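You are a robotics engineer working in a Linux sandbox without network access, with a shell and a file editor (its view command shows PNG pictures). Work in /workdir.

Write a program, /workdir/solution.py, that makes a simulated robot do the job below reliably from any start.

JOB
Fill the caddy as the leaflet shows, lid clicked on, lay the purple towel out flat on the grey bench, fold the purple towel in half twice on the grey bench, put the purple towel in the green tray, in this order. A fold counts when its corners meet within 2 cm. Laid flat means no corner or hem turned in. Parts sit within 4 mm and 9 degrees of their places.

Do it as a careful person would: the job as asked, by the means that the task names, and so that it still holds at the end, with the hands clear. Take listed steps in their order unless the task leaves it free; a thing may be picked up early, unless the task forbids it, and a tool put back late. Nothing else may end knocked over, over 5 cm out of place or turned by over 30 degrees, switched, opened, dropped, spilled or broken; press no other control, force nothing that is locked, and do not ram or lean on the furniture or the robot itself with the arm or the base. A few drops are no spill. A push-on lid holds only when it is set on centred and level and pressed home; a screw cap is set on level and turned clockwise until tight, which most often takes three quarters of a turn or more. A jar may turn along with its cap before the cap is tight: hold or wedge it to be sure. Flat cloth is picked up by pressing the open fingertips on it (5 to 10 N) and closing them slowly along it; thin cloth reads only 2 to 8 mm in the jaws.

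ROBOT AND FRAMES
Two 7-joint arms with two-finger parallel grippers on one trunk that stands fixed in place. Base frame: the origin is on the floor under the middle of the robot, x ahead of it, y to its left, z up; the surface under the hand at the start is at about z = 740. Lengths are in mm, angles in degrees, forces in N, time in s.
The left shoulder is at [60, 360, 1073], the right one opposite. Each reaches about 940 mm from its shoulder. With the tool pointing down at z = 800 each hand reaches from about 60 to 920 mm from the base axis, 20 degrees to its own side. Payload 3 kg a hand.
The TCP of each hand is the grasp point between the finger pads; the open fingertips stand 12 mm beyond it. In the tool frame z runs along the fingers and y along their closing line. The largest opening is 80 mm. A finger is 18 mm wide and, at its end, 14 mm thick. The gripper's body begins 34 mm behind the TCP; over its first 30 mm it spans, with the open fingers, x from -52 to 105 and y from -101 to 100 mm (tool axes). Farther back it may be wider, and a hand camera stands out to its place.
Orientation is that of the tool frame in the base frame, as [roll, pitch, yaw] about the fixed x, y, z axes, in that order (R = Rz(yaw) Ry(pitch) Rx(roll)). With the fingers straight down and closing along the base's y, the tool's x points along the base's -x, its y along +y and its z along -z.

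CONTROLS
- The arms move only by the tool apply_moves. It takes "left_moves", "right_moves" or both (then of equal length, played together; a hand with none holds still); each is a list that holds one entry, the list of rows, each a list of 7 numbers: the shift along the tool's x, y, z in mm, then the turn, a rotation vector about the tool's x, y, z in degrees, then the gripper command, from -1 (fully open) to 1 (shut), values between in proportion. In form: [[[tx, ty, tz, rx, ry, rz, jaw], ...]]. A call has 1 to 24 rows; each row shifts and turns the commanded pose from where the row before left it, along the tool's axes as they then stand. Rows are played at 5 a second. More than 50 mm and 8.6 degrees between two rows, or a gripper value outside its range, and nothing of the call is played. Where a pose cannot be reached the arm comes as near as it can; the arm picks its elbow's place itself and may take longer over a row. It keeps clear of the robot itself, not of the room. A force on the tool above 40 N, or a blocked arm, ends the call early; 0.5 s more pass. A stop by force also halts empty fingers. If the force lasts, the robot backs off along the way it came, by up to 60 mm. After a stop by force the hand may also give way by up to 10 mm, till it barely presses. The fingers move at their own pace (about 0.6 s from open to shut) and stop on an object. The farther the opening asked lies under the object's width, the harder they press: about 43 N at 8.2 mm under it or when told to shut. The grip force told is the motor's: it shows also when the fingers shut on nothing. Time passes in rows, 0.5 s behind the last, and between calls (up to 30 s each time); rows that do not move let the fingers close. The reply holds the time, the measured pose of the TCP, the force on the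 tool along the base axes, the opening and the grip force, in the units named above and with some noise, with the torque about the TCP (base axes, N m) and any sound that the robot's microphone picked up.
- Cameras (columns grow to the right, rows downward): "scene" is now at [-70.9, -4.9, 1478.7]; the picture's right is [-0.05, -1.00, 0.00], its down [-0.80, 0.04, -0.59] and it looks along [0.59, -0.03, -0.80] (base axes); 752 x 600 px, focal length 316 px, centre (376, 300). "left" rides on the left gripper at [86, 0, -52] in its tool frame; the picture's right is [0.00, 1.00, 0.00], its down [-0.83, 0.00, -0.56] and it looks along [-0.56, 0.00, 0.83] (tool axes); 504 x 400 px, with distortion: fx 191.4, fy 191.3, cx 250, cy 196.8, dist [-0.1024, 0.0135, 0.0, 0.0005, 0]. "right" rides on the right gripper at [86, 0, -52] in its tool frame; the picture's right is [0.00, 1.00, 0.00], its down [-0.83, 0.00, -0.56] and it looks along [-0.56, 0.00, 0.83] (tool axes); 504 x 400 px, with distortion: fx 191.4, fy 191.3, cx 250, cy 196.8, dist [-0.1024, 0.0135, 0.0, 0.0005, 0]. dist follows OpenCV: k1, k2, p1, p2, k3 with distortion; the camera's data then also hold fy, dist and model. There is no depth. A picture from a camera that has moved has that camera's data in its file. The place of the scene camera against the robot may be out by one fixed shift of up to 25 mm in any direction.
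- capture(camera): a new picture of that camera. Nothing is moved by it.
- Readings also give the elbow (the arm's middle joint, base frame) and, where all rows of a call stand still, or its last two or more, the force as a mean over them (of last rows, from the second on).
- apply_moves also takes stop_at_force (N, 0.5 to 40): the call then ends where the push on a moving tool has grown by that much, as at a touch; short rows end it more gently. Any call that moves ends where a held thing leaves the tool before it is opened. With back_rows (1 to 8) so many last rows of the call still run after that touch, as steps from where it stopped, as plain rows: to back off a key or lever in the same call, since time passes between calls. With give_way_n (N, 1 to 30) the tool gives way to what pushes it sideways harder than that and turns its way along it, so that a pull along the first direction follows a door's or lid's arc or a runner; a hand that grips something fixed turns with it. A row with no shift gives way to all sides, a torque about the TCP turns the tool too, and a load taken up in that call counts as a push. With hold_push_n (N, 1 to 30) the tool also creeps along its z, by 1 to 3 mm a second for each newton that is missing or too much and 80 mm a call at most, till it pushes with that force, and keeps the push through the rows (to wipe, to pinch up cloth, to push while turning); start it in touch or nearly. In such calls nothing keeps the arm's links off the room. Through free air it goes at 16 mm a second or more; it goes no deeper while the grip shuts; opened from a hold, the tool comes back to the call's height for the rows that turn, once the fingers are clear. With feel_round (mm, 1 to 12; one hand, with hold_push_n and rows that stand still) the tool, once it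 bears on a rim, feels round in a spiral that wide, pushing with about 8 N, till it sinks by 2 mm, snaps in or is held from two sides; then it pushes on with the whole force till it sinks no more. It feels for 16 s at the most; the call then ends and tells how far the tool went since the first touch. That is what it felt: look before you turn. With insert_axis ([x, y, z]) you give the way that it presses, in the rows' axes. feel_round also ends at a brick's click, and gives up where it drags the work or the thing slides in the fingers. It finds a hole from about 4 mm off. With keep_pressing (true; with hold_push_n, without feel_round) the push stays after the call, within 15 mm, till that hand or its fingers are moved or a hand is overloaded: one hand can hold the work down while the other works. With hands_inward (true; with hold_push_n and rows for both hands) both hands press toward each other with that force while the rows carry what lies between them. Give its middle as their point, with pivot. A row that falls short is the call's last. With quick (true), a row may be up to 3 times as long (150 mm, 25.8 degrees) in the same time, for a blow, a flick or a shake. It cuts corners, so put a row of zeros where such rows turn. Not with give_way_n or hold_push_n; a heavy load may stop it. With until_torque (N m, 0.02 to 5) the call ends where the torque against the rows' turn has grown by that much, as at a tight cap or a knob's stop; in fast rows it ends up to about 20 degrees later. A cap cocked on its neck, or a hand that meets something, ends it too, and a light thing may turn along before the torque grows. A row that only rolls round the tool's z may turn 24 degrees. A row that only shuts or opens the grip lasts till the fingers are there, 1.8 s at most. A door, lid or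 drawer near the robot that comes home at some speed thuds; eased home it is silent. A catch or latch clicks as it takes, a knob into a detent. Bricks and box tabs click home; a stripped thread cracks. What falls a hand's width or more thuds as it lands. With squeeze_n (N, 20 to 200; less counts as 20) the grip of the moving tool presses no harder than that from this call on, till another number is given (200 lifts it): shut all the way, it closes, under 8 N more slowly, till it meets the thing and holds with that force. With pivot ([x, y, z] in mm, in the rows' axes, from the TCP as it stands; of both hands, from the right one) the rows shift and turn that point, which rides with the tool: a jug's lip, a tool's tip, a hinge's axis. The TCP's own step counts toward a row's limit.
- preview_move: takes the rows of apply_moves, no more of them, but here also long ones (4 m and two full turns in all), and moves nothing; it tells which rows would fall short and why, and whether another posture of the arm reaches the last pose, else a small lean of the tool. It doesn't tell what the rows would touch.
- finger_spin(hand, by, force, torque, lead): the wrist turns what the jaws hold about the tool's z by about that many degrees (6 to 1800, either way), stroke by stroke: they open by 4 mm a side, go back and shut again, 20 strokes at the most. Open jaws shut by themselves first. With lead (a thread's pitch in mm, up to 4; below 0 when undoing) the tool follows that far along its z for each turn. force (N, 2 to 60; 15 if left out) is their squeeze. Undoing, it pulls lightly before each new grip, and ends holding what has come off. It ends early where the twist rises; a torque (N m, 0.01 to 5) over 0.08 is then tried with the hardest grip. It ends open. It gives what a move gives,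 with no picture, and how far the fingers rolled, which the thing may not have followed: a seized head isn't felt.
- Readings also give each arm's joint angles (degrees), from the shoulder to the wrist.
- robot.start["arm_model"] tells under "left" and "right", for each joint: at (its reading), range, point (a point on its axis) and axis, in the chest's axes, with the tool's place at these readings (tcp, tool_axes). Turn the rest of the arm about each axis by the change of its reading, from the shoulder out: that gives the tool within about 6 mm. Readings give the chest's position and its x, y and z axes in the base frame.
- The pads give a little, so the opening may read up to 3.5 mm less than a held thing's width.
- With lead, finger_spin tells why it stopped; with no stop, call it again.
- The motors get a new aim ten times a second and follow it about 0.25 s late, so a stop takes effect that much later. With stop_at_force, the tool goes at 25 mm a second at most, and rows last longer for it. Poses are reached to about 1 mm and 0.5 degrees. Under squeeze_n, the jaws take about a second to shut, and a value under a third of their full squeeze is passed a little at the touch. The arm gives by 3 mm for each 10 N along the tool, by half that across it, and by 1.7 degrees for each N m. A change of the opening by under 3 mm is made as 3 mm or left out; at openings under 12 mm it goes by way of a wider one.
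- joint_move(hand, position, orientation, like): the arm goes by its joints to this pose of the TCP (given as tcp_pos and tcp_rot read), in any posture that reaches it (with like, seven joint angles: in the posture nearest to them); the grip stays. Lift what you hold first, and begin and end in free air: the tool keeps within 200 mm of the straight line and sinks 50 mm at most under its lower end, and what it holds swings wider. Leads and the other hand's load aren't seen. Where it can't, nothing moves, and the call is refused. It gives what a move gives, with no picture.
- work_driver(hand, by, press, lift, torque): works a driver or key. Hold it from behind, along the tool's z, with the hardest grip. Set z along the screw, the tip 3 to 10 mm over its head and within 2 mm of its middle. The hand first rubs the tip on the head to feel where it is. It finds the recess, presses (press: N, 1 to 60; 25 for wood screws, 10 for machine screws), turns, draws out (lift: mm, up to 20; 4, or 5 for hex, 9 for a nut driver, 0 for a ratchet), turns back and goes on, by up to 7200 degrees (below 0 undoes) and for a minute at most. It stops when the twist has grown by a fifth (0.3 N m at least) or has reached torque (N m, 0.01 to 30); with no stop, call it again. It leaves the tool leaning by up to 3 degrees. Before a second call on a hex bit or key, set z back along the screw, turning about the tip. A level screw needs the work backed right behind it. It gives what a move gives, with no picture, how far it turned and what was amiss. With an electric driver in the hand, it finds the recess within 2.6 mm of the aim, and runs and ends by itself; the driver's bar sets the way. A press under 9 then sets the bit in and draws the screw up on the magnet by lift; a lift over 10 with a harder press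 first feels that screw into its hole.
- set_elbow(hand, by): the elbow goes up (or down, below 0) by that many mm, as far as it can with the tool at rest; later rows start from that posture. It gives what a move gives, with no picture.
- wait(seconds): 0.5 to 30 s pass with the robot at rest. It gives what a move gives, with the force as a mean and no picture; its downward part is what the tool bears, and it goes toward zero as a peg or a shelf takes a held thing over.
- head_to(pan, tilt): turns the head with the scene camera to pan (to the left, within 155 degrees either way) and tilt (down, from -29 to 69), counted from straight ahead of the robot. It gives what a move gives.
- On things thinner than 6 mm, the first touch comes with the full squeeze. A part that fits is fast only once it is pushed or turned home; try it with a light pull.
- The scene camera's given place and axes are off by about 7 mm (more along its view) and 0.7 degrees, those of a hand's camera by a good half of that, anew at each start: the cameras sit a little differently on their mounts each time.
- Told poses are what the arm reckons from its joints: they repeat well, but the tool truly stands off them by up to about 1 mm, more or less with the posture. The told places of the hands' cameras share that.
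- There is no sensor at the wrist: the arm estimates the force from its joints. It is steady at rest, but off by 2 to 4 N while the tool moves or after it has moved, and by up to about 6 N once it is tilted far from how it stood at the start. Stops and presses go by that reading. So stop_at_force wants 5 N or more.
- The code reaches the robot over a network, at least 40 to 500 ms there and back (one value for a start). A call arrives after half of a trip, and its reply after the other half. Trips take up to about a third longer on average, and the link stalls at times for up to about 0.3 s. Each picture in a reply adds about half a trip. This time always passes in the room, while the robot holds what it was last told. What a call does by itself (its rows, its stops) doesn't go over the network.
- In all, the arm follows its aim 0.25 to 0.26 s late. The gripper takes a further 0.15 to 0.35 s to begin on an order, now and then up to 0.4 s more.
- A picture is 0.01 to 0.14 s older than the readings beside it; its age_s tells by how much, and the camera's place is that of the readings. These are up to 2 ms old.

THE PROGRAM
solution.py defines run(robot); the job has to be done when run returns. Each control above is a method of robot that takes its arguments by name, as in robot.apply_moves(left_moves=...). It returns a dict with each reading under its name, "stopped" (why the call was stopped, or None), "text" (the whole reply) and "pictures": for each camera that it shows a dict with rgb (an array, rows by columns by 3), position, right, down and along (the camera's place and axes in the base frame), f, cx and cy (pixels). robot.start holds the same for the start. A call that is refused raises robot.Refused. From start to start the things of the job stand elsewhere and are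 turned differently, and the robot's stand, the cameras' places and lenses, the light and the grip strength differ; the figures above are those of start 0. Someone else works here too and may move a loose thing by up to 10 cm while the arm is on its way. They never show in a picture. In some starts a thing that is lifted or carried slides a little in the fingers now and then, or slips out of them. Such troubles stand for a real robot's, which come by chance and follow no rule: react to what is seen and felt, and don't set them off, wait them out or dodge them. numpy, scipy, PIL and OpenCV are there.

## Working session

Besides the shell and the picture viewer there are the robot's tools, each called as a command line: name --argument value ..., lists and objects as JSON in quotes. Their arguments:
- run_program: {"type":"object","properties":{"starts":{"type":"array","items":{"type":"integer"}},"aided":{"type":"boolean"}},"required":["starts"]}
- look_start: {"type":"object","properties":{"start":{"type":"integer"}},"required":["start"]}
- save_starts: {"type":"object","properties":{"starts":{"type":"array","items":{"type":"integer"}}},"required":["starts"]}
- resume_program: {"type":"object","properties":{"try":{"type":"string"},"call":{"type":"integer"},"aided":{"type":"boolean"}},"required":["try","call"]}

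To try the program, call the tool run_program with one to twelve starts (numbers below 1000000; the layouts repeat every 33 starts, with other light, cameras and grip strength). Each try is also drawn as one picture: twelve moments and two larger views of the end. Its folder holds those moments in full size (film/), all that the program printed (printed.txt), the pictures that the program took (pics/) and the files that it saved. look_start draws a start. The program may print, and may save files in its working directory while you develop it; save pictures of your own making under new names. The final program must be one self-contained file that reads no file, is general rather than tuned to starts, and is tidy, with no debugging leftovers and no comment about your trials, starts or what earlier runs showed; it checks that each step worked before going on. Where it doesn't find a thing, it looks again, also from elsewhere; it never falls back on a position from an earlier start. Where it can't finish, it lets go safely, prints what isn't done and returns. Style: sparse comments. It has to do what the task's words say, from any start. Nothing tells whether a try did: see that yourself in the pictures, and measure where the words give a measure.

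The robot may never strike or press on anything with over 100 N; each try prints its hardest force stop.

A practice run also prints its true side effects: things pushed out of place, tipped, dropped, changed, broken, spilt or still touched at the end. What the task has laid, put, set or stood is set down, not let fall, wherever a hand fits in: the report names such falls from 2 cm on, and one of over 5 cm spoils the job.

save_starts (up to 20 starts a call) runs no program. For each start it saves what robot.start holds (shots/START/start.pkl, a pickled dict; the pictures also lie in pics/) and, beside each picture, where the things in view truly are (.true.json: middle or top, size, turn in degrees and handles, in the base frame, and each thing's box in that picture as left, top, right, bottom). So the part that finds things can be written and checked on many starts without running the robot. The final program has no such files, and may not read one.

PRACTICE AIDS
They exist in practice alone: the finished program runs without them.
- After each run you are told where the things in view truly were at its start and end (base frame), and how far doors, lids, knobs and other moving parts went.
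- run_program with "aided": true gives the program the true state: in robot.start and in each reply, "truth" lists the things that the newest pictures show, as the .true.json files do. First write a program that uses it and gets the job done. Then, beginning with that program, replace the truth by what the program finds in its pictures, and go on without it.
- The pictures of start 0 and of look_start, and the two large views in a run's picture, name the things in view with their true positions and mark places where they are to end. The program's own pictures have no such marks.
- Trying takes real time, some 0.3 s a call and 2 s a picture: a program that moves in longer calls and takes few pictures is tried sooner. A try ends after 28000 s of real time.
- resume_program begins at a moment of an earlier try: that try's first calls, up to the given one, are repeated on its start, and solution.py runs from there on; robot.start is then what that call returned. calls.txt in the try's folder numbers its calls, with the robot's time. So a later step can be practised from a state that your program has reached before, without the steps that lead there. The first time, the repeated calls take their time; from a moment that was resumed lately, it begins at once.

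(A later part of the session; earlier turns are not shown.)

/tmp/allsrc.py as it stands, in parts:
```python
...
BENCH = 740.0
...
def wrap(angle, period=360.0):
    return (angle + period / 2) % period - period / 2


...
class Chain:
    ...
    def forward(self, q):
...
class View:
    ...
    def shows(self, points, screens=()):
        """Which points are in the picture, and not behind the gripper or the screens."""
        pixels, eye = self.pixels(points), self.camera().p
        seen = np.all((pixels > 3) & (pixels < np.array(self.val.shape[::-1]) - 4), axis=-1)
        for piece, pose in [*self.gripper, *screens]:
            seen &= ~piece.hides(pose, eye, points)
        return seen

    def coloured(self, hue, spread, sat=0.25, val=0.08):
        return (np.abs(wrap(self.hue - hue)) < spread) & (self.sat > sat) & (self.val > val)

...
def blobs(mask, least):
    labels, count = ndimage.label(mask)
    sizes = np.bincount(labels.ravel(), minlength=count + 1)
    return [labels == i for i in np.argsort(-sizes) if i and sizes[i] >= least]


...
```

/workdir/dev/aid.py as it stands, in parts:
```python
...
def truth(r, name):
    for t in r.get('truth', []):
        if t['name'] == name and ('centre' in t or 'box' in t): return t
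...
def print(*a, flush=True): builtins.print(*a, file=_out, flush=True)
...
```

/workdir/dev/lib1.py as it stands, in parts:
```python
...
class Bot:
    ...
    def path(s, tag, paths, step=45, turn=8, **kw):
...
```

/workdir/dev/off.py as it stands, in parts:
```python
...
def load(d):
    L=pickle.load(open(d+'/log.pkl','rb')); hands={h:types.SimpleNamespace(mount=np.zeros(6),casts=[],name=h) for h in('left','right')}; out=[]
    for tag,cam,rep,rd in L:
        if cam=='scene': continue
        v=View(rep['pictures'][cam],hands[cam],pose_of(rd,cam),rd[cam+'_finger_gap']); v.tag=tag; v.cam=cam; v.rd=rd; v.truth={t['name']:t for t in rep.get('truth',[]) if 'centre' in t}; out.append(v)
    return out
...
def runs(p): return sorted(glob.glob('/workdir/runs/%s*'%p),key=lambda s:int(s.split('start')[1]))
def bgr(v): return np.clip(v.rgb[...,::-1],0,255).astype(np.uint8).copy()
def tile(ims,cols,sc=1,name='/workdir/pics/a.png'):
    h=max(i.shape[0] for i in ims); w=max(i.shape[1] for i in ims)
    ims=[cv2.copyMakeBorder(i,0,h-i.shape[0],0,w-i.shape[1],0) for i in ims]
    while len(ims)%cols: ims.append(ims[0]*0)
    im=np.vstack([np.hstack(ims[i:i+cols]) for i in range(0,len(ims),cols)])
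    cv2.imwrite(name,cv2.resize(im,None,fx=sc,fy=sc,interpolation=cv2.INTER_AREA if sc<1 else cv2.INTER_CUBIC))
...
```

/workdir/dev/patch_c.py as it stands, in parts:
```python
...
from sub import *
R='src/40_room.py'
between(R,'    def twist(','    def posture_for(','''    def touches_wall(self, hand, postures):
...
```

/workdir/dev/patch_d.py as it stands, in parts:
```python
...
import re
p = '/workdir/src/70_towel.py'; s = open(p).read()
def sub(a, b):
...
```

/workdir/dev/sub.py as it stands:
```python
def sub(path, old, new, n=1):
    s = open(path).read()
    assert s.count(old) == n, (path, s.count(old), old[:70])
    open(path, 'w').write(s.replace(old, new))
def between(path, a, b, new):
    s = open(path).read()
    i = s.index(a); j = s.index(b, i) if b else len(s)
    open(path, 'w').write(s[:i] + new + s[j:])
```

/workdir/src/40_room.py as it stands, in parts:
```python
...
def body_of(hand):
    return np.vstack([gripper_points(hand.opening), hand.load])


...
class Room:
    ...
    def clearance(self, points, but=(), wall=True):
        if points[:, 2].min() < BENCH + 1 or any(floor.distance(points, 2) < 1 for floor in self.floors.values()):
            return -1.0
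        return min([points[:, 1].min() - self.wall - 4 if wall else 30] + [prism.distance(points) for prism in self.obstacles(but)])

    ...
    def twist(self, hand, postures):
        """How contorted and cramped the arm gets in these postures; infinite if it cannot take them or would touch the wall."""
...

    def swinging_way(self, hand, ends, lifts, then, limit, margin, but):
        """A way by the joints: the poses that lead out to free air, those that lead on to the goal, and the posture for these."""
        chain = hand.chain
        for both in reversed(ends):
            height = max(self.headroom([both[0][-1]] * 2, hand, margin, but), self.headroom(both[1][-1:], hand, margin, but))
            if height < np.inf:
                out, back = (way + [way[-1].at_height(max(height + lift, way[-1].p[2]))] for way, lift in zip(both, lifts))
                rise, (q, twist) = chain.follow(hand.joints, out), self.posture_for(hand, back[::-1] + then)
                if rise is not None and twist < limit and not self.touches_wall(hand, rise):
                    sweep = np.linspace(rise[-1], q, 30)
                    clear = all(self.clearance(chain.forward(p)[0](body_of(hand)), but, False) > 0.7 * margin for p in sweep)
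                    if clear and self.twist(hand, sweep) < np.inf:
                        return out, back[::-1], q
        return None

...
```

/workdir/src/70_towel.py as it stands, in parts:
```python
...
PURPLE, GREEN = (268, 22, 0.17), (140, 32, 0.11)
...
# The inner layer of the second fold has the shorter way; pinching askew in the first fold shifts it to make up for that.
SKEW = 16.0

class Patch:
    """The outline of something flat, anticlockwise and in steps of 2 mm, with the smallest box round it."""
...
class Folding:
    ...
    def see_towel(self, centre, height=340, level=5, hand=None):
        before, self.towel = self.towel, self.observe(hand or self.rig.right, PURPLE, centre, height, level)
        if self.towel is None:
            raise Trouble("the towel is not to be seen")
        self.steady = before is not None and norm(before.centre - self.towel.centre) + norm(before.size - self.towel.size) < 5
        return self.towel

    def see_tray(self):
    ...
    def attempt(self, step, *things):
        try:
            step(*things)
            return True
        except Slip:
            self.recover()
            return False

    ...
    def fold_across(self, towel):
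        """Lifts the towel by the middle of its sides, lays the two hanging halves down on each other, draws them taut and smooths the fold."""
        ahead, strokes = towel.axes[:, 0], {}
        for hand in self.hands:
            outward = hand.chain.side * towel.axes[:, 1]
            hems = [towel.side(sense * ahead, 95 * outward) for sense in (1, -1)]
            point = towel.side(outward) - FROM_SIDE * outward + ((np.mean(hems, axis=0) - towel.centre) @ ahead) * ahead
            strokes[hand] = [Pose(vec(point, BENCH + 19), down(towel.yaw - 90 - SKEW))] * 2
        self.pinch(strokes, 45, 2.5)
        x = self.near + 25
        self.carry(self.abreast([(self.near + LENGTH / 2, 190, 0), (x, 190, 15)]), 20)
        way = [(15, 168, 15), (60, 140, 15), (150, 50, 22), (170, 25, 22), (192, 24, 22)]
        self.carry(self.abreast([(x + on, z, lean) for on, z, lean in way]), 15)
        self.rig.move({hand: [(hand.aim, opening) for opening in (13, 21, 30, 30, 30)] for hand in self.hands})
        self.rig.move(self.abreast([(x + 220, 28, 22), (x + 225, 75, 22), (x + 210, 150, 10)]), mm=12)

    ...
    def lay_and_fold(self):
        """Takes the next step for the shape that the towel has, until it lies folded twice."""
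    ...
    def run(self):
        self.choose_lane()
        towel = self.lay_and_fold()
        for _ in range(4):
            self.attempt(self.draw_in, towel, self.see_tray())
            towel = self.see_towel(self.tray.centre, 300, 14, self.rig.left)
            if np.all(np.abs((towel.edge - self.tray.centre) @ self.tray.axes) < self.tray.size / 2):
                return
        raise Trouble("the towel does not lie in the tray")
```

```bash
cd /workdir; cat src/45_search.py src/50_parts.py; sed -n 1,260p src/60_filling.py
```

```text
# ---------------------------------------------------------------- finding things

class Thing:
    """Its frame stands in the middle of its foot."""

    def __init__(self, name, pieces):
        self.name, self.pieces, self.pose = name, pieces, None
        self.points = np.vstack([piece.points for piece in pieces])
        self.height = float(self.points[:, 2].max())
        self.middle = vec(0, 0, self.height / 2)

    def stencils(self, rest, cell):
        """For each coloured piece: its colour, its height, and a stencil that answers to it as seen from above."""
        half = int(np.abs(rest(self.points)[:, :2]).max() / cell) + 6
        covered = np.zeros((2 * half + 1, 2 * half + 1), np.uint8)
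        for piece in sorted(self.pieces, key=lambda piece: (-rest(piece.points)[:, 2].max(), piece.solid)):
            points = rest(piece.points)
            whole = cv2.fillConvexPoly(covered * 0, ((points[hull_order(points), :2] / cell + half) * 16).astype(np.int32), 1, cv2.LINE_8, 4)
            inside, around = whole & ~covered, cv2.dilate(whole, np.ones((9, 9))) - cv2.dilate(whole, np.ones((3, 3)))
            covered |= whole
            if piece.colour and inside.sum() > 0.3 * whole.sum():
                yield piece.colour, round(points[:, 2].mean() / 3) * 3, (inside / inside.sum() - 0.8 * around / around.sum()).astype(np.float32)

    def search(self, views, room, turns, spread, cell=2.5):
        """The likeliest pose of the thing lying or standing in one of these ways, and how well it fits."""
        grid = np.stack(np.meshgrid(np.arange(250, 740, cell), np.arange(-650, 200, cell)), -1)
        floor = room.level(grid.reshape(-1, 2)).reshape(grid.shape[:2])
        maps, rests = {}, [Pose(-vec((R @ self.middle)[:2], (self.points @ R.T)[:, 2].min()), R) for R in turns]

        def evidence(colour, height):
            total, count = 0, 0
            for view in views:
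                pixels = view.pixels(np.dstack([grid, floor + height]))
                within = np.all((pixels > 0) & (pixels < [view.val.shape[1], 0.82 * view.val.shape[0]]), axis=-1)
                light = np.clip(view.val / np.percentile(view.val, 80) - 0.5, 0, 1) if colour in PALE else 1
                total, count = total + within * view.sample(view.likeness(colour) * light, pixels), count + within
            return (total / np.maximum(count, 1)).astype(np.float32)

        best, which = np.full(floor.shape, -1.0), np.zeros(floor.shape, int)
        for i, rest in enumerate(rests):
            answer = 0
            for colour, height, stencil in self.stencils(rest, cell):
                if (colour, height) not in maps:
                    maps[colour, height] = evidence(colour, height)
                answer = answer + cv2.filter2D(maps[colour, height], -1, stencil)
            best, which = np.maximum(best, answer), np.where(answer > best, i, which)
        for _, pose in room.screens(self.name, "caddy", "jar" if self.name == "lid" else ""):
            best[np.linalg.norm(grid - pose.p[:2], axis=-1) < 12] = -1
        found = []
        for _ in range(3):
            at = np.unravel_index(best.argmax(), best.shape)
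            pose = rests[which[at]].shifted(vec(grid[at], floor[at]))
            found.append(fit(self.pieces, pose, views, spread, room.screens(self.name), Pose(pose(self.middle))))
            best[np.linalg.norm(grid - grid[at], axis=-1) < 18] = -1
        return max(found, key=lambda one: one[1])


# ---------------------------------------------------------------- the caddy and its parts

CADDY_HEIGHT = 28.0
ANY_WAY = tuple(range(0, 360, 15))
STANDING, LOOSE, IN_SOCKET = (6, 6, 0.3, 0.2, 0.2, 6), (6, 6, 5, 6, 6, 6), (1.5, 1.5, 0.3, 3, 3, 2)


class Part(Thing):
    """Once a part is in place its frame lies like the caddy's, but for one of its turns.

    grip is the height that the fingertips go down to; a grasp is a yaw, a shift along the part and a width."""

    def __init__(self, name, pieces, pocket, depth, grip, grasps, turns=ANY_WAY, period=None, socket=None):
        super().__init__(name, pieces)
        self.depth, self.grip, self.grasps, self.turns, self.period, self.socket = depth, grip, grasps, turns, period, socket
        self.seat = vec(pocket, CADDY_HEIGHT - depth)
        self.pin = socket is not None

    def upright(self):
        return [yawed(angle) for angle in range(0, self.period or 1, 10)]

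    def toppled(self):
        droop = 5.5 if self.name == "brush" else 0
        step = 4 if self.height > 100 else 12
        return [yawed(angle) @ turn([0, 90 - droop, 0]) for angle in range(0, 360, step)]


def all_round(width):
    return [(yaw, 0, width) for yaw in ANY_WAY]


def make_caddy():
    def pocket(x, y, *half):
        return Piece((cuboid(*half, CADDY_HEIGHT) if half[1:] else ring(half[0], CADDY_HEIGHT)) + [x, y, 0])

    return Thing("caddy", [Piece(cuboid(50, 105, 0, CADDY_HEIGHT), "wood"), pocket(-20, 72, 22), pocket(-20, 12, 13.5, 13.5), pocket(-20, -60, 13, 36),
                           pocket(28, 78, 3, 10.5), pocket(28, 30, 4), pocket(28, -16, 5.5), pocket(28, -72, 13)])


def make_parts():
    """In the leaflet's order."""
    jar = [Piece(lathe((1, 19.5), (3, 20), (27, 20)), "white"), Piece(lathe((27, 18.6), (34.5, 18.6)), "white"), Piece(ring(16.2, 35), "cream")]
    lid = [Piece(lathe((0, 21), (11, 21), (12.3, 20.3)), "leaf"), Piece(ring(16, 12.5), "white")]
    bottle = [Piece(cuboid(12.5, 12.5, 1, 35.5), "amber"), Piece(lathe((40, 8), (66, 7.5)), "white")]
    stick = [Piece(lathe((0, 1.2), (8, 2.5), (105, 2.5), (110, 1)), "wood")]
    file = [Piece(np.vstack([cuboid(2, 9, 0, 106), cuboid(1.5, 5.5, 110.5)]), "red")]
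    brush = [Piece(lathe((1, 10.8), (42, 11)), "maroon"), Piece(lathe((42, 11), (63, 17), (73, 15.4)), "pink")]
    pen = [Piece(lathe((0, 2.8), (35, 4), (85, 3.9)), "blue"), Piece(lathe((85, 3.3), (100, 1.3))), Piece(lathe((100, 0.7), (111, 0.7)))]
    block_grasps = [(yaw, shift, 24) for yaw in (90, 270) for shift in (0, -18, 18)] + [(0, 0, 70), (180, 0, 70)]
    return [
        Part("jar", jar, (-20, 72), 12, 15, all_round(40)),
        Part("lid", lid, (-20, 72), -17, 2, all_round(42)),
        Part("block", [Piece(cuboid(11.8, 34.8, 0.3, 24), "mint")], (-20, -60), 12, 15.5, block_grasps, (0, 180), 180),
        Part("bottle", bottle, (-20, 12), 12, 46, all_round(15), (0,), 90),
        Part("stick", stick, (28, 30), 24, 72, all_round(5), socket=0),
        Part("file", file, (28, 78), 24, 72, [(0, 0, 18), (180, 0, 18)], (0, 180), 180, socket=38),
        Part("brush", brush, (28, -72), 12, 54, all_round(33)),
        Part("pen", pen, (28, -16), 24, 70, all_round(8), socket=-39),
    ]


class Grasp:
    def __init__(self, part, yaw, shift, width, pitch, higher):
        sag = TIP * abs(np.cos(np.radians(pitch))) + 9 * abs(np.sin(np.radians(pitch)))
        self.tool = Pose([0, shift, part.grip + higher + sag], down(yaw, pitch))
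        self.width, self.opening = width, min(80.0, width + 11)
        self.cost = 0.15 * abs(pitch) + 0.1 * abs(shift) + 0.2 * higher + 18 * (width > 60)
        self.shut = 0.76 * width if part.name == "block" else 0.0

    def holds(self, hand):
        if self.shut:
            return hand.grip > 2.5
        return max(2.0, self.width - 5) < hand.gap < self.width + 2


FOUND, EASY = 0.38, 60
AS_HELD, SLID = (0.03,) * 6, (3, 0.3, 4, 0.3, 4, 2)
BY_EDGES, BY_SHAFT = (0.7, 0.3, 0.05, 0.3, 0.7, 0.3), (0.05, 0.4, 0.05, 0.5, 0.05, 0.05)
PLAY = {"jar": 1.6, "stick": 1.8, "brush": 1.9, "pen": 2.2}


class Filling:
    """Puts the parts into the caddy with the right hand."""

    def __init__(self, rig, room):
        self.hand, self.room = rig.right, room
        self.caddy, self.holder = make_caddy(), Thing("holder", [Piece(cuboid(15, 54, 0, 22), "white")])
        self.parts = {part.name: part for part in make_parts()}
        self.inside, self.views, self.closest, self.lost_at, self.cleared = {}, [], [], {}, set()
        self.label_known = self.clicked = False

    def look(self, point, turns=()):
        """A picture from this point, by one of the given turns of the tool or else by one that is easy to reach."""
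        bearing = heading(point[:2] - self.hand.chain.shoulder[:2])
        turns = [*turns, *(down(bearing + yaw, pitch) for yaw in (0, 45, -45, 90) for pitch in (20, 35, 5))]
        self.views.append(self.room.look_from(self.hand, [eye_at(point, R) for R in turns]))
        return self.views[-1]

    # -------- the work place

    def survey(self):
        room = self.room
        room.things["unseen"] = [Prism(cuboid(300, 800, 870) + [550, 0, 0])]
        room.floors["board"] = Prism(cuboid(300, 300, BENCH + 8) + [500, -350, 0])
        self.find_caddy([vec(380, y, 1060) for y in (-310, -200, -400, -50)])
        board = self.caddy.pose * Pose([-105, 0, 0])
        room.wall = board.p[1] - 290
        room.floors["board"] = Prism(board(cuboid(165, 120, 0)))
        behind = Pose(vec(self.caddy.pose.p[:2], 0))
        room.things["behind"] = [Prism(behind(cuboid(150, 600, 810) + [235, 300, 0]))]
        room.things["behind"] += [Prism(behind(cuboid(100, 400, top) + [x + 100, 380, 0])) for x, top in ((110, 880), (135, 950), (160, 1010))]
        self.look(board([-100, 20, 270]), [down(0, 15)])
        self.place_parts(board, self.views[-2:])
        room.forget("unseen")
        self.calibrate()
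        self.place_parts(self.caddy.pose * Pose([-105, 0, 0]), self.views[-6:-4])

    def find_caddy(self, stations):
        for station in stations:
            view = self.look(station, [down(0, 10)])
            self.room.floors.pop("caddy", None)
            pose, score = self.caddy.search([view], self.room, [yawed(angle) for angle in range(-90, 90, 6)], (9, 9, 0.3, 0.2, 0.2, 6))
            if score > 0.5:
                return self.set_caddy(pose)
        raise Trouble("the caddy is not to be seen")

    def refind_caddy(self):
        self.find_caddy([self.flat_caddy()([-130, y, 280]) for y in (0, 100)])
        self.track_caddy(self.room.look_from(self.hand, [self.flat_caddy() * Pose([0, 0, 150], down(0, 20))]))

    def set_caddy(self, pose):
        self.caddy.pose = pose
        self.room.floors["caddy"] = Prism(pose(self.caddy.points))
        self.room.seen["caddy"] = [(self.caddy.pieces[0], pose)]
        for name, local in self.inside.items():
            self.room.note(self.parts[name], pose * local)

    def flat_caddy(self):
        return Pose(vec(self.caddy.pose.p[:2], self.room.floors["board"].top), yawed(heading(self.caddy.pose.R[:, 0])))

    def track_caddy(self, view, screens=()):
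        screens = [*self.room.screens("caddy"), *screens]
        pose, score = fit(self.caddy.pieces, self.flat_caddy(), [view], (3, 3, 0.5, 0.2, 0.2, 2), screens, reaches=(5, 2.5, 1.2, 1))
        if score > 0.6:
            self.set_caddy(pose)
        return score > 0.6

    def calibrate(self):
        """Works out how the camera sits on the hand from four views of the caddy."""
        for _ in range(2):
            stations = [Pose([x, y, 142], down(yaw, pitch)) for x, y, yaw, pitch in ((0, -20, -70, 0), (32, 0, 0, 0), (0, 20, 80, 0), (0, 0, 0, 20))]
            views = [self.room.look_from(self.hand, [self.flat_caddy() * pose, self.flat_caddy() * stations[3]]) for pose in stations]
            self.views += views
            for pieces, reaches in ((self.caddy.pieces[:1], (9, 6, 4)), (self.caddy.pieces, (2.5, 1.5, 1))):
                self.caddy.pose, score = fit(pieces, self.flat_caddy(), views, (9, 9, 0.2, 0.1, 0.1, 3), self.room.screens("caddy"), None, reaches, True)
            if score > 0.8:
                return self.set_caddy(self.caddy.pose)
            self.hand.mount = np.zeros(6)
            self.find_caddy([self.caddy.pose([-150, y, 300]) for y in (0, 100)])
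        raise Trouble("the caddy cannot be measured")

    def place_parts(self, board, views):
        """A first idea of where the holder and all the parts stand."""
        room, pins = self.room, [part for part in self.parts.values() if part.pin]
        room.note(self.holder, board * Pose([-136, -60, 0]))
        for _ in range(2):
            for part in pins:
                room.note(part, self.holder.pose * Pose([0, part.socket, 2]))
            room.note(self.holder, fit(self.holder.pieces, self.holder.pose, views, (2, 2, 0.1, 0.1, 0.1, 0.5), room.screens("holder"), reaches=(3, 1.5))[0])
        self.review(views, 1.0)

    def review(self, views, doubt=0.35):
        """Seeks out the loose parts that these views do not show where they were."""
        room = self.room
        for part in (self.parts[name] for name in ("block", "brush", "bottle", "lid", "jar") if name not in self.inside):
            old = fit(part.pieces, part.pose, views, STANDING, room.screens(part.name))[1] if part.name in room.seen else 0
            if old < doubt:
                pose, score = part.search(views, room, part.upright(), STANDING)
                if score > (0.3 if doubt == 1 else max(0.45, old + 0.25)):
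                    self.label_known &= part.name != "bottle"
                    room.note(part, pose)

    def overlook(self):
        view = self.look(self.flat_caddy()([-190, 10, 260]), [down(0, 20)])
        if not self.track_caddy(view):
            self.refind_caddy()
        self.review([view])

    # -------- finding a part

    def measure(self, part, views):
        """The pose that suits these views, near where the part is thought to be, and how well it does."""
        screens, pose = self.room.screens(part.name), part.pose
        if part.pin and pose.tilt < 30:
            return fit(part.pieces, pose, views, IN_SOCKET, screens, Pose(pose([0, 0, 22])), (9, 5, 2.5, 1.2, 1))
        anchor = Pose(pose(part.middle))
        seeds = [pose * Pose([0, 0, 0], yawed(angle)) for angle in ((0, -20, 20) if part.period == 90 and pose.tilt < 30 else (0,))]
        if pose.tilt > 60 and part.pin:
            seeds.append(pose * Pose([0, 0, part.height], turn([180, 0, 0])))
        firm = max((fit(part.pieces, seed, views, STANDING, screens, anchor) for seed in seeds), key=lambda one: one[1])
        loose = fit(part.pieces, firm[0], views, LOOSE, screens, anchor, (9, 6, 3, 1.5, 1))
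        return loose if loose[1] > firm[1] + (0.14 if len(views) == 1 else 0.06) else firm

    def close_look(self, part):
        """Measures a part from above, and from the side too where that is needed."""
        pose, views = part.pose, []
        in_caddy, top = self.room.floors["caddy"].aside(pose.p[None])[0] < 0, pose(part.points)[:, 2].max()
        if part.pin and pose.tilt < 30:
            stations = [(vec(pose.p[:2] + [-65 if in_caddy else 65, y], pose.p[2] + 195), down(0, 10 if in_caddy else 36)) for y in (35, -35)]
        else:
            middle = pose(part.middle)[:2]
            stations = [(vec(middle, top + 105), down(self.hand.yaw, 12)), (vec(middle + [-70 if middle[0] > 400 else 60, 25], top + 100), down(0, 15))]
        for point, R in stations:
            views.append(self.look(point, [R]))
            if in_caddy:
                self.track_caddy(views[-1])
            pose, score = self.measure(part, views)
            if score < 0.15 or score > 0.5 and not in_caddy and pose.tilt < (8 if part.pin else 1):
                break
        if score > FOUND:
            self.closest = views
            self.room.note(part, pose)
        return score > FOUND

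    def candidates(self, part, views):
        """Poses in which a part may have come to rest, the likeliest first."""
        room, found = self.room, []
        seats = [self.caddy.pose * Pose(part.seat)] * (part.name != "lid" or "jar" in self.inside)
        for seat in seats + ([self.holder.pose * Pose([0, part.socket, 2])] if part.pin else []):
            part.pose = seat
            found.append(self.measure(part, views))
        if not part.pin:
            found.append(part.search(views, room, part.upright(), STANDING))
        found = [(pose, score + 0.08) for pose, score in found]
        if part.name not in ("block", "lid"):
            found.append(part.search(views, room, part.toppled(), LOOSE))
        return [pose for pose, score in sorted(found, key=lambda one: -one[1]) if score > 0.33]

    def find(self, part):
        """Looks closely at a part, and all round for it if it is not where it was."""
        room = self.room
        if part.name in room.seen and self.close_look(part):
            return
        self.inside.pop(part.name, None)
        room.forget(part.name)
        self.label_known &= part.name != "bottle"
        stations = [self.flat_caddy()([x, y, 270]) for x, y in ((-170, -40), (-110, 80), (-10, 0), (-200, 120), (-110, 270), (-130, -110))]
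        if part.name in self.lost_at:
            place = self.lost_at.pop(part.name)
            stations = [vec(place + step, BENCH + 230) for step in ([-45, 45], [25, -15])] + stations
        room.things["unseen"] = [Prism(cuboid(300, 800, BENCH + 36 + part.height) + [550, 0, 0])]
        try:
            before = self.look(stations[0], [down(0, 20)])
            for station in stations[1:]:
                views = [before, self.look(station, [down(0, 20)])]
                before = views[1]
                for pose in self.candidates(part, views):
                    room.note(part, pose)
                    if self.close_look(part):
                        return
                    room.forget(part.name)
        finally:
            room.forget("unseen")
        raise Trouble(f"the {part.name} is not to be seen")

    def find_label(self, bottle):
        """Turns the bottle's frame so that the face with the label is the one at -x."""
        label, glass = (np.c_[np.full(21, -12.5), lattice((-7.5, 7.5), heights, step=2.5)] for heights in ((22.5, 27.5), (12, 17)))
        screens, plain = self.room.screens(), set()
        views = [view for view in self.views[-12:] if norm(view.camera().p - bottle.pose.p) < 220]
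        for corner in (45, 225, 135, 315, 0, 180, None):
            for view in views:
                pose, score = fit(bottle.pieces, bottle.pose, [view], (1, 1, 0.1, 0.1, 0.1, 1), self.room.screens("bottle"), reaches=(2,))
                for angle in range(0, 360, 90):
                    points = (pose * Pose([0, 0, 0], yawed(angle)))(np.vstack([label, glass]))
                    pixels = view.pixels(points)
                    upper, lower = np.median(view.sample(view.sat, pixels.reshape(2, -1, 2)), axis=1)
                    if score > 0.33 and lower > 0.5 and area(pixels[hull_order(pixels[:21])]) > 25 and view.shows(points, screens).all():
                        plain |= {angle} if upper > 0.85 * lower else set(range(0, 360, 90)) - {angle} if upper < 0.6 * lower else set()
            if len(plain) == 3:
                self.room.note(bottle, bottle.pose * Pose([0, 0, 0], yawed(540 - sum(plain))))
                self.label_known = True
                return
            if corner is not None:
                plain = plain if len(plain) < 4 else set()
                away = heading(bottle.pose.R[:, 0]) + corner
                views = [self.look(bottle.pose([0, 0, 140]) + vec(105 * toward(away), 0), [down(away + 180, pitch) for pitch in (-10, 10)])]
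        raise Trouble("the bottle's label is not to be seen")

    def targets(self, part):
        """The poses in which a part is rightly in the caddy, in the caddy's frame."""
        seat = part.seat if part.name != "lid" else self.inside["jar"].p + [0, 0, 29]
        return [Pose(seat, yawed(angle)) for angle in part.turns]

    def in_place(self, part, within):
        local = self.caddy.pose.inv() * part.pose
        miss = local(part.middle) - self.targets(part)[0](part.middle)
        askew = abs(wrap(heading(local.R[:, 0]), 360 / len(part.turns))) if part.period else 0
        proven = {"lid": self.clicked, "bottle": self.label_known}.get(part.name, True)
        return proven and norm(miss[:2]) < within and abs(miss[2]) < 3 and max(local.tilt, askew) < 7

    # -------- moving a part

    def strain(self, pose, grasp, but):
        clear = self.room.clearance(pose(gripper_points(grasp.opening)), but)
        facing = wrap(heading(np.cross(pose.R[:, 1], UP)) - 45) + 45
        return np.inf if clear < 1.5 else 15 - min(clear, 15) + 30 * (clear < 3) + 0.02 * abs(facing)

    def awkwardness(self, pose):
        twist = self.room.posture_for(self.hand, [pose.shifted(60 * UP), pose])[1]
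        return 0 if twist < TAME else 4 + twist / 9

    def grasps(self, part):
        lying = part.pose.tilt > 45
        pitches = (45, 60, 75, 90, -45) if lying else (0, 12, 22, 32, 42, 52, -15, -30)
        for pitch, (yaw, shift, width), higher in itertools.product(pitches, part.grasps, (0, 10, 20) if part.pin and not lying else (0,)):
            grasp = Grasp(part, yaw, shift, width, pitch, higher)
            if lying:
                pick = part.pose * grasp.tool
                if abs(pick.R[2, 1]) > 0.12 or pick.R[2, 2] > -0.6:
                    continue
                fingers = pick(gripper_points(grasp.opening))
                grasp.tool = part.pose.inv() * pick.shifted(UP * max(0, (self.room.level(fingers) + 1.2 - fingers[:, 2]).max()))
            yield grasp

    def plan(self, part, goals):
        """The easiest grasp with which the part can be picked up and brought to one of the goals: its cost, itself, and that goal."""
        but, best, tries = [part.name, "jar" if part.name == "lid" else ""], (np.inf, None, None), 0
        picks = [(grasp.cost + self.strain(part.pose * grasp.tool, grasp, [part.name]), grasp) for grasp in self.grasps(part)]
        for cost, grasp in sorted(picks, key=lambda one: one[0]):
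            if cost >= best[0] - 2 or tries > 12:
                break
            pick = part.pose * grasp.tool
```

```bash
cd /workdir; sed -n 260,505p src/60_filling.py
```

```text
            pick = part.pose * grasp.tool
            cost += self.awkwardness(pick)
            if cost < best[0]:
                tries += best[1] is not None
                costs = [cost + self.strain(goal * grasp.tool, grasp, but) + 0.02 * norm(pick.offset_to(goal * grasp.tool)[3:]) for goal in goals]
                for i in np.argsort(costs)[:4]:
                    if costs[i] < best[0]:
                        best = min(best, (costs[i] + self.awkwardness(goals[i] * grasp.tool), grasp, goals[i]), key=lambda plan: plan[0])
        return best

    def free_places(self, part, shunned=()):
        if part.pin:
            return [self.holder.pose * Pose([0, part.socket, 2], yawed(angle)) for angle in part.turns]
        board = self.room.floors["board"]
        places = lattice(*zip(board.hull.min(0), board.hull.max(0)), step=12)
        prisms = self.room.obstacles([part.name]) + [self.room.floors["caddy"]]
        spaces = [prism.aside(places) for prism in prisms] + [np.linalg.norm(places - other.pose.p[:2], axis=1) - 170 for other in shunned]
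        space = np.min(spaces + [-1.6 * board.aside(places)], axis=0)
        return [Pose(vec(places[space.argmax()], board.top), yawed(angle)) for angle in ANY_WAY]

    def still_there(self, part, view):
        pose, score = self.measure(part, [*self.closest, view])
        there = score > 0.3 and self.measure(part, [view])[1] > 0.2 and norm(pose(part.middle) - part.pose(part.middle)) < 4
        if there and (part.pin or part.pose.tilt > 1):
            self.room.note(part, pose)
        return there

    def pick_up(self, part, grasp):
        """Returns the part's pose in the tool's frame, or None if it was not caught."""
        hand, room = self.hand, self.room
        pick = part.pose * grasp.tool
        rise = (part.pose(part.points)[:, 2].max() + 12 - pick(gripper_points(0))[:, 2].min()) * UP
        hand.jaws(grasp.opening)
        room.travel(hand, pick.shifted(rise), [pick], 12, [part.name])
        if not self.still_there(part, hand.look()):
            return None
        pick = part.pose * grasp.tool
        hand.settle(pick.shifted(rise))
        if hand.move(pick, stop_at_force=8)["stopped"] and hand.pose.p[2] > pick.p[2] + 3:
            hand.move(pick.shifted(rise))
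            return None
        hand.settle(pick)
        held = grasp.tool.inv().shifted(hand.pose.inv()(pick.p) * [1, 0, 1])
        hand.jaws(grasp.shut, grasp.shut)
        if not grasp.holds(hand):
            self.let_go(part, grasp)
            return None
        self.inside.pop(part.name, None)
        room.forget(part.name)
        hand.load = held(part.points)
        hand.move(pick.shifted((45 if part.pin else 22) * UP), mm=16)
        return held

    def in_hand(self, part, grasp, held, view, spread, slides):
        """The part's pose in the fingers, which squash it a little. One view tells little along its rays, so a slide has to show clearly."""
        tool, squash = view.tool, [1, min(1.0, (self.hand.gap + 1) / grasp.width), 1]
        pieces = [Piece(held.inv()(held(piece.points) * squash), piece.colour) for piece in part.pieces]
        firm, slid = (fit(pieces, tool * held, [view], one, self.room.screens(), tool, (7, 4, 2.5, 1.2, 1)) for one in (spread, SLID))
        if not slides or slid[1] < max(0.3, firm[1] + 0.14):
            return tool.inv() * firm[0] if firm[1] > 0.3 else held
        mark = Pose(np.zeros(3) if part.pin else part.middle)
        slide = (held * mark).offset_to(tool.inv() * slid[0] * mark) * [1, 1, 1, 1, 0.3, 1]
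        ray = unit(held(mark.p) - tool.inv()(view.camera().p))
        return (held * mark).nudged(slide - vec(0.75 * (slide[:3] @ ray) * ray, 0, 0, 0)) * mark.inv()

    def let_go(self, part, grasp):
        hand = self.hand
        hand.load = np.empty((0, 3))
        hand.move((hand.pose.shifted(0.3 * UP), hand.opening), *[(hand.pose.shifted(0.3 * UP), grasp.opening)] * 3)
        hand.move(hand.aim.shifted((part.height - part.grip + 20) * UP), mm=20)

    def carry(self, part, grasp, put, height):
        """Brings the held part that high over where it is to go, and tells whether it got there."""
        for _ in range(3):
            if not grasp.holds(self.hand):
                raise Slip
            try:
                reply = self.room.travel(self.hand, put.shifted(height * UP), [put], 12, ["jar"] * (part.name == "lid"), 30)
            except Trouble:
                break
            if reply and not reply["stopped"] and grasp.holds(self.hand):
                return True
        return False

    def lower_in(self, put, depth, slack, tries, play):
        """Lowers the held part into a hole. Where it meets the rim, it tries next where the hole most likely is."""
        hand, sideways = self.hand, unit(put.R[:2, 1])
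        axes, steps = np.array([across(sideways), sideways]), lattice((-10, 10), (-6, 6), step=0.4)
        odds = (1 + ((steps / [2.5, 0.75 * play]) ** 2).sum(1)) ** -2
        for _ in range(tries):
            step = steps[odds.argmax()]
            trial = put.shifted(vec(step @ axes, 0))
            hand.move(trial.shifted((depth + 4) * UP))
            hand.settle(trial.shifted((depth + 4) * UP), 0.5)
            hand.move(*[trial.shifted(height * UP) for height in vec(depth + np.arange(2.5, -4, -1.2), -1)], mm=3, stop_at_force=6)
            miss = hand.pose.p - put.p
            if miss[2] < slack:
                return True
            odds *= 1 - 0.97 * np.exp(-np.linalg.norm((steps - axes @ miss[:2]) / [0.92 * play, 1.08 * play], axis=1) ** 3)
            odds[np.linalg.norm(steps - step, axis=1) < 0.5] *= 0.3
            hand.move(hand.aim.at_height(put.p[2] + depth + 4), mm=8)
        return False

    def set_down(self, part, grasp, held, goals):
        """Puts the held part at the first of these places that takes it."""
        for goal in goals:
            put, socket = goal * held.inv(), part.pin and goal.tilt < 30
            if self.carry(part, grasp, put, 28 if socket else 12) and (not socket or self.lower_in(put, 20, 8, 20, 1.2)):
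                if not socket:
                    self.hand.move(put.shifted(-4 * UP), mm=4, stop_at_force=6)
                self.room.note(part, goal)
                return self.let_go(part, grasp)

    def put_in(self, part, grasp, held, target):
        """Returns whether the part has gone in and is let go."""
        hand, room, lid = self.hand, self.room, part.name == "lid"
        depth = 9 if lid else part.depth
        if part.pin:
            held = self.in_hand(part, grasp, held, hand.look(), BY_EDGES if part.period else BY_SHAFT, False)
        for attempt, tries in enumerate((7, 12, 18)):
            if not self.carry(part, grasp, self.caddy.pose * target * held.inv(), depth + (20 if part.pin else 6)):
                return False
            view = hand.look()
            if not self.track_caddy(view, [(piece, view.tool * held) for piece in part.pieces if piece.solid]):
                self.refind_caddy()
                continue
            # The foot of a tall part shows badly, so a slide of it is believed only once the hole has been missed.
            seen = self.in_hand(part, grasp, held, view, AS_HELD, part.height < 70 or attempt == 1)
            held = seen if part.height < 70 else held
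            slack = 2 if part.name == "block" and not attempt else 0.4 * depth
            if self.lower_in(self.caddy.pose * target * seen.inv(), depth, slack, 1 if lid else tries, PLAY.get(part.name, 1.2)) or lid:
                break
        else:
            return False
        if lid:
            self.press_lid()
        if not grasp.holds(hand):
            raise Slip
        if part.name == "stick":
            self.lean(hand.pose * seen)
        self.inside[part.name] = target
        room.note(part, self.caddy.pose * target)
        self.let_go(part, grasp)
        return True

    def press_lid(self):
        hand = self.hand
        way = (hand.aim.R.T @ -UP).tolist()
        self.clicked = "snap" in hand.move(*[hand.aim] * 12, hold_push_n=28, insert_axis=way)["text"]
        if not self.clicked:
            hand.move(hand.pose.shifted(UP))
            self.clicked = "snap" in hand.move(*[hand.aim] * 4, hold_push_n=28, feel_round=4, insert_axis=way)["text"]

    def lean(self, stick):
        """Rests the stick lightly against the side of its wide hole, so that it cannot fall over to the far side."""
        hand = self.hand
        sideways = hand.pose.R[:, 1]
        rim = Pose(stick([0, 0, 24]))
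        leant = rim * Pose(2.3 * sideways, turn(1.3 * np.cross(UP, sideways))) * rim.inv() * hand.pose
        hand.move(hand.pose.shifted(2.5 * UP), leant.shifted(2.5 * UP), leant, leant)

    def transfer(self, part, grasp, goal, for_good):
        """Moves a part into the caddy or aside. Returns whether it was bound for the caddy but had to be put back."""
        origin = part.pose
        try:
            held = self.pick_up(part, grasp)
            if held is not None and not (for_good and self.put_in(part, grasp, held, self.caddy.pose.inv() * goal)):
                places = sorted(self.free_places(part), key=lambda place: self.strain(place * held.inv(), grasp, [part.name]))
                self.set_down(part, grasp, held, [origin if for_good else goal, *places[:3], origin])
                return for_good
        except Slip:
            self.lost_at[part.name] = self.hand.pose.p[:2]
        finally:
            if len(self.hand.load):
                if grasp.holds(self.hand):
                    self.hand.move(self.hand.aim.at_height(BENCH + 10), mm=5, stop_at_force=6)
                self.let_go(part, grasp)
        return False

    def make_room(self, part):
        """Takes the nearest loose thing away from a part that is hemmed in. A pin can only go into the caddy."""
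        distances = {other: norm(other.pose.p - part.pose.p) for other in self.parts.values()
                     if other is not part and other.name in self.room.seen and other.name not in self.inside and other not in self.cleared}
        other = min(distances, key=distances.get, default=None)
        if other is None or distances[other] > 170:
            return False
        self.cleared.add(other)
        if other.pin:
            self.install(other)
        else:
            self.find(other)
            cost, grasp, goal = self.plan(other, self.free_places(other, [part]))
            if cost < EASY:
                self.transfer(other, grasp, goal, False)
        return True

    def install(self, part):
        """Takes the part to its pocket if that can be done in one go, else first to a place where it is easier to grasp."""
        if part.name == "lid" and "jar" not in self.inside:
            raise Trouble("the jar is not in the caddy")
        self.overlook()
        detour = 12
        for tries_left in range(8, -1, -1):
            self.find(part)
            if part.name == "bottle" and part.pose.tilt < 30 and not self.label_known:
                self.find_label(part)
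            if self.in_place(part, 4.1 - 0.1 * tries_left):
                self.inside[part.name] = self.caddy.pose.inv() * part.pose
                return
            direct = aside = np.inf, None, None
            if part.name != "bottle" or self.label_known:
                direct = self.plan(part, [self.caddy.pose * target for target in self.targets(part)])
            if direct[0] > min(40, 28 + detour):
                aside = self.plan(part, self.free_places(part))
            for_good = direct[0] <= aside[0] + detour
            cost, grasp, goal = direct if for_good else aside
            if tries_left and not (cost > EASY and self.make_room(part)):
                if grasp is None:
                    raise Trouble(f"there is no room to grasp the {part.name}")
                detour += 80 * (not for_good) - 30 * self.transfer(part, grasp, goal, for_good)
        raise Trouble(f"the {part.name} does not sit in its place")

    def disturbed(self):
        """The parts that no longer show where they were put."""
        views = [self.look(self.caddy.pose([x, y, 215]), [down(0, 15)]) for x, y in ((-75, -35), (-75, 35))]
        self.track_caddy(views[-1])
        placed = [self.parts[name] for name in self.inside if name != "jar" or "lid" not in self.inside]
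        return [part for part in placed if fit(part.pieces, part.pose, views, IN_SOCKET, self.room.screens(part.name), reaches=(2, 1))[1] < 0.3]

    def run(self):
        self.survey()
        waiting, troubles = list(self.parts.values()), {}
        for _ in range(3):
            for part in waiting[:]:
                try:
                    self.install(part)
                    waiting.remove(part)
                except Trouble as trouble:
                    troubles[part.name] = str(trouble)
            waiting += [part for part in self.disturbed() if part not in waiting]
            if not waiting:
                return
        raise Trouble(", ".join(troubles.get(part.name, f"the {part.name} may be out of place") for part in waiting))
```

```bash
cd /workdir; python3 - <<'EOF'
import sys; sys.path.insert(0,'dev')
from sub import *
sub('src/40_room.py', '''                    sweep = np.linspace(rise[-1], q, 30)
                    clear = all(self.clearance(chain.forward(p)[0](body_of(hand)), but, False) > 0.7 * margin for p in sweep)
                    if clear and self.twist(hand, sweep) < np.inf:
''', '''                    sweep = np.linspace(rise[-1], q, 30)
                    if self.passes([chain.forward(p)[0](body_of(hand)) for p in sweep], margin, but) and self.twist(hand, sweep) < np.inf:
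''')
sub('src/40_room.py', '''    def swinging_way(self''', '''    def passes(self, bodies, margin, but):
        """Whether a swing stays clear of things, and does not dip towards the cloth on the bench."""
        lows = [body[:, 2].min() for body in bodies]
        return min(lows) > min(BENCH + 60, lows[0] - 6, lows[-1] - 6) and all(self.clearance(body, but, False) > 0.7 * margin for body in bodies)

    def swinging_way(self''')
sub('src/70_towel.py', 'SKEW = 16.0', 'SKEW = 15.0')
sub('src/70_towel.py', '(170, 25, 22), (192, 24, 22)]', '(170, 25, 22), (198, 24, 22)]')
sub('src/70_towel.py', '[(x + 220, 28, 22), (x + 225, 75, 22), (x + 210, 150, 10)]', '[(x + 226, 28, 22), (x + 231, 75, 22), (x + 216, 150, 10)]')
sub('src/70_towel.py', '''        towel = self.lay_and_fold()
        for _ in range(4):
            self.attempt(self.draw_in, towel, self.see_tray())
            towel = self.see_towel(self.tray.centre, 300, 14, self.rig.left)
            if np.all(np.abs((towel.edge - self.tray.centre) @ self.tray.axes) < self.tray.size / 2):
                return
''', '''        towel, tray = self.lay_and_fold(), self.see_tray()
        for _ in range(4):
            self.attempt(self.draw_in, towel, tray)
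            towel, tray = self.see_towel(tray.centre, 300, 14, self.rig.left), self.see_tray()
            if np.all(np.abs((towel.edge - tray.centre) @ tray.axes) < tray.size / 2):
                return
''')
EOF
cat > dev/trayin.py <<'EOF'
from off import *
ims=[]
for d in runs('091')+runs('089')+runs('090'):
    try: V=load(d)
    except Exception: continue
    V=[v for v in V if v.cam=='left' and v.tag=='see_towel']
    if not V: continue
    v=V[-1]; t=v.truth.get('green tray'); B=blobs(v.coloured(*GREEN),1500)
    if not B or not t: print(d[-12:],'none'); continue
    p=Patch(v,B[0],BENCH+17); around = p.centre + 1.06 * (p.edge - p.centre)
    print(d[-12:],len(B),p.size,p.centre-t['centre'][:2],round(wrap(p.yaw-t['yaw'],90),1),v.shows(np.c_[around, np.full(len(around), BENCH + 17)]).all())
    im=bgr(v); im[B[0]]=im[B[0]]*.5+np.array([0,120,0]); ims.append(im)
tile(ims[:12],4,.7)
EOF
cd dev; python3 trayin.py; cat p1.py | head -40
```

```text
091_start364 1 [252.9 212.4] [-2.7  0.7] -0.3 True
091_start365 1 [238.2 199.8] [ 3.  -0.5] 0.0 True
091_start368 1 [251.2 210.9] [-0.7  1.4] -0.1 True
091_start373 1 [247.4 208. ] [ 1.5 -4.4] -0.4 True
091_start376 1 [246.9 207.8] [-1.  -5.2] -0.3 True
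091_start378 1 [249.1 209. ] [ 0.  -4.2] 0.2 True
091_start380 1 [249.  208.7] [-2.2  1.6] 0.2 True
091_start382 1 [255.1 215.3] [ 1.8 -3.4] -0.6 False
091_start383 1 [244.7 205.7] [ 4.8 -4.5] -0.0 True
091_start385 1 [245.9 206.5] [-0.3 -2.1] 0.3 True
091_start387 1 [253.9 212.7] [-3.7 -7.3] 0.1 True
091_start390 1 [246.2 206.5] [2.8 0.5] 0.7 True
089_start333 1 [249.  209.1] [-0.7 -5. ] -0.5 True
089_start334 1 [252.  211.7] [-2.  -3.4] -0.2 True
089_start344 1 [253.  212.3] [-0.4 -7.9] 0.2 True
089_start348 1 [250.1 210.2] [3.5 0.6] -0.0 True
089_start355 1 [256.6 215.6] [-5.4  4.1] -0.3 True
089_start356 1 [259.1 217.7] [-1.5  1.9] 0.4 True
090_start331 1 [246.7 207.1] [0.7 1.4] -0.3 True
090_start332 1 [253.4 213.2] [-3.3  1.9] -0.5 True
090_start340 1 [241.7 202.9] [-1.8 -0.7] 0.1 True
090_start350 1 [254.  213.6] [-3.3  2.7] -0.5 True
from shapes import *
import time
def setup(s):
    st=pickle.load(open('/workdir/shots/%d/start.pkl'%s,'rb')); rig=Rig(types.SimpleNamespace(start=st)); room=Room(rig); F=Filling(rig,room); T=TRUTH[s]
    c=T['wooden caddy']['centre']; F.set_caddy(Pose([c[0],c[1],748])); board=F.caddy.pose*Pose([-105,0,0]); room.wall=c[1]-290
    room.floors['board']=Prism(board(cuboid(165,120,0))); behind=Pose([c[0],c[1],0])
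    room.things["behind"] = [Prism(behind(cuboid(150, 600, 810) + [235, 300, 0]))]+[Prism(behind(cuboid(100, 400, top) + [x + 100, 380, 0])) for x, top in ((110, 880), (135, 950), (160, 1010))]
    room.note(F.holder,board*Pose([-136,-60,0]))
    for n,p in F.parts.items():
        t=T.get(NAMES[n])
        if t is None or 'yaw' not in t:
            if p.pin: room.note(p,F.holder.pose*Pose([0,p.socket,2]))
            continue
        room.note(p,tpose(types.SimpleNamespace(truth=T),n))
    return F
def ypr(R): return '%d/%d'%(heading(np.cross(R[:,1],UP)),np.degrees(np.arctan2(R[2,0],-R[2,2])))
if __name__=='__main__':
  for s in (map(int,sys.argv[1:]) if sys.argv[1:] else range(33)):
    F=setup(s); out=[]; t0=time.time()
    for n,p in F.parts.items():
        if p.pose is None: out.append(n+'?'); continue
        tg=F.targets(p); c,g,goal=F.plan(F.hand,p,[F.caddy.pose*t for t in tg]); kind=''; i=0
        if c>40 and not p.pin:
            for kind_,h,pen in (('ASIDE ',F.hand,15),('LEFT ',F.hand.rig.left,35)):
                r=F.plan(h,p,F.free_places(p))
                if r[0]+pen<c: c,g,goal=r[0]+pen,*r[1:]; kind=kind_
        if g is None: out.append(n.upper()+' NONE'); continue
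        pick=p.pose*g.tool; put=goal*g.tool
        if c>19 or s<5: out.append('%s%s c%d %s>%s%s'%(kind,n[:3],c,ypr(pick.R),ypr(put.R).split('/')[0],(' w%d s%d'%(g.width,g.tool.p[1]) if n=='block' else ' z%d'%g.tool.p[2] if p.pin else '')))
        F.inside[n]=tg[i]; F.room.note(p,F.caddy.pose*tg[i])
    print(s,' | '.join(out),'%.0fs'%(time.time()-t0),flush=True)
```

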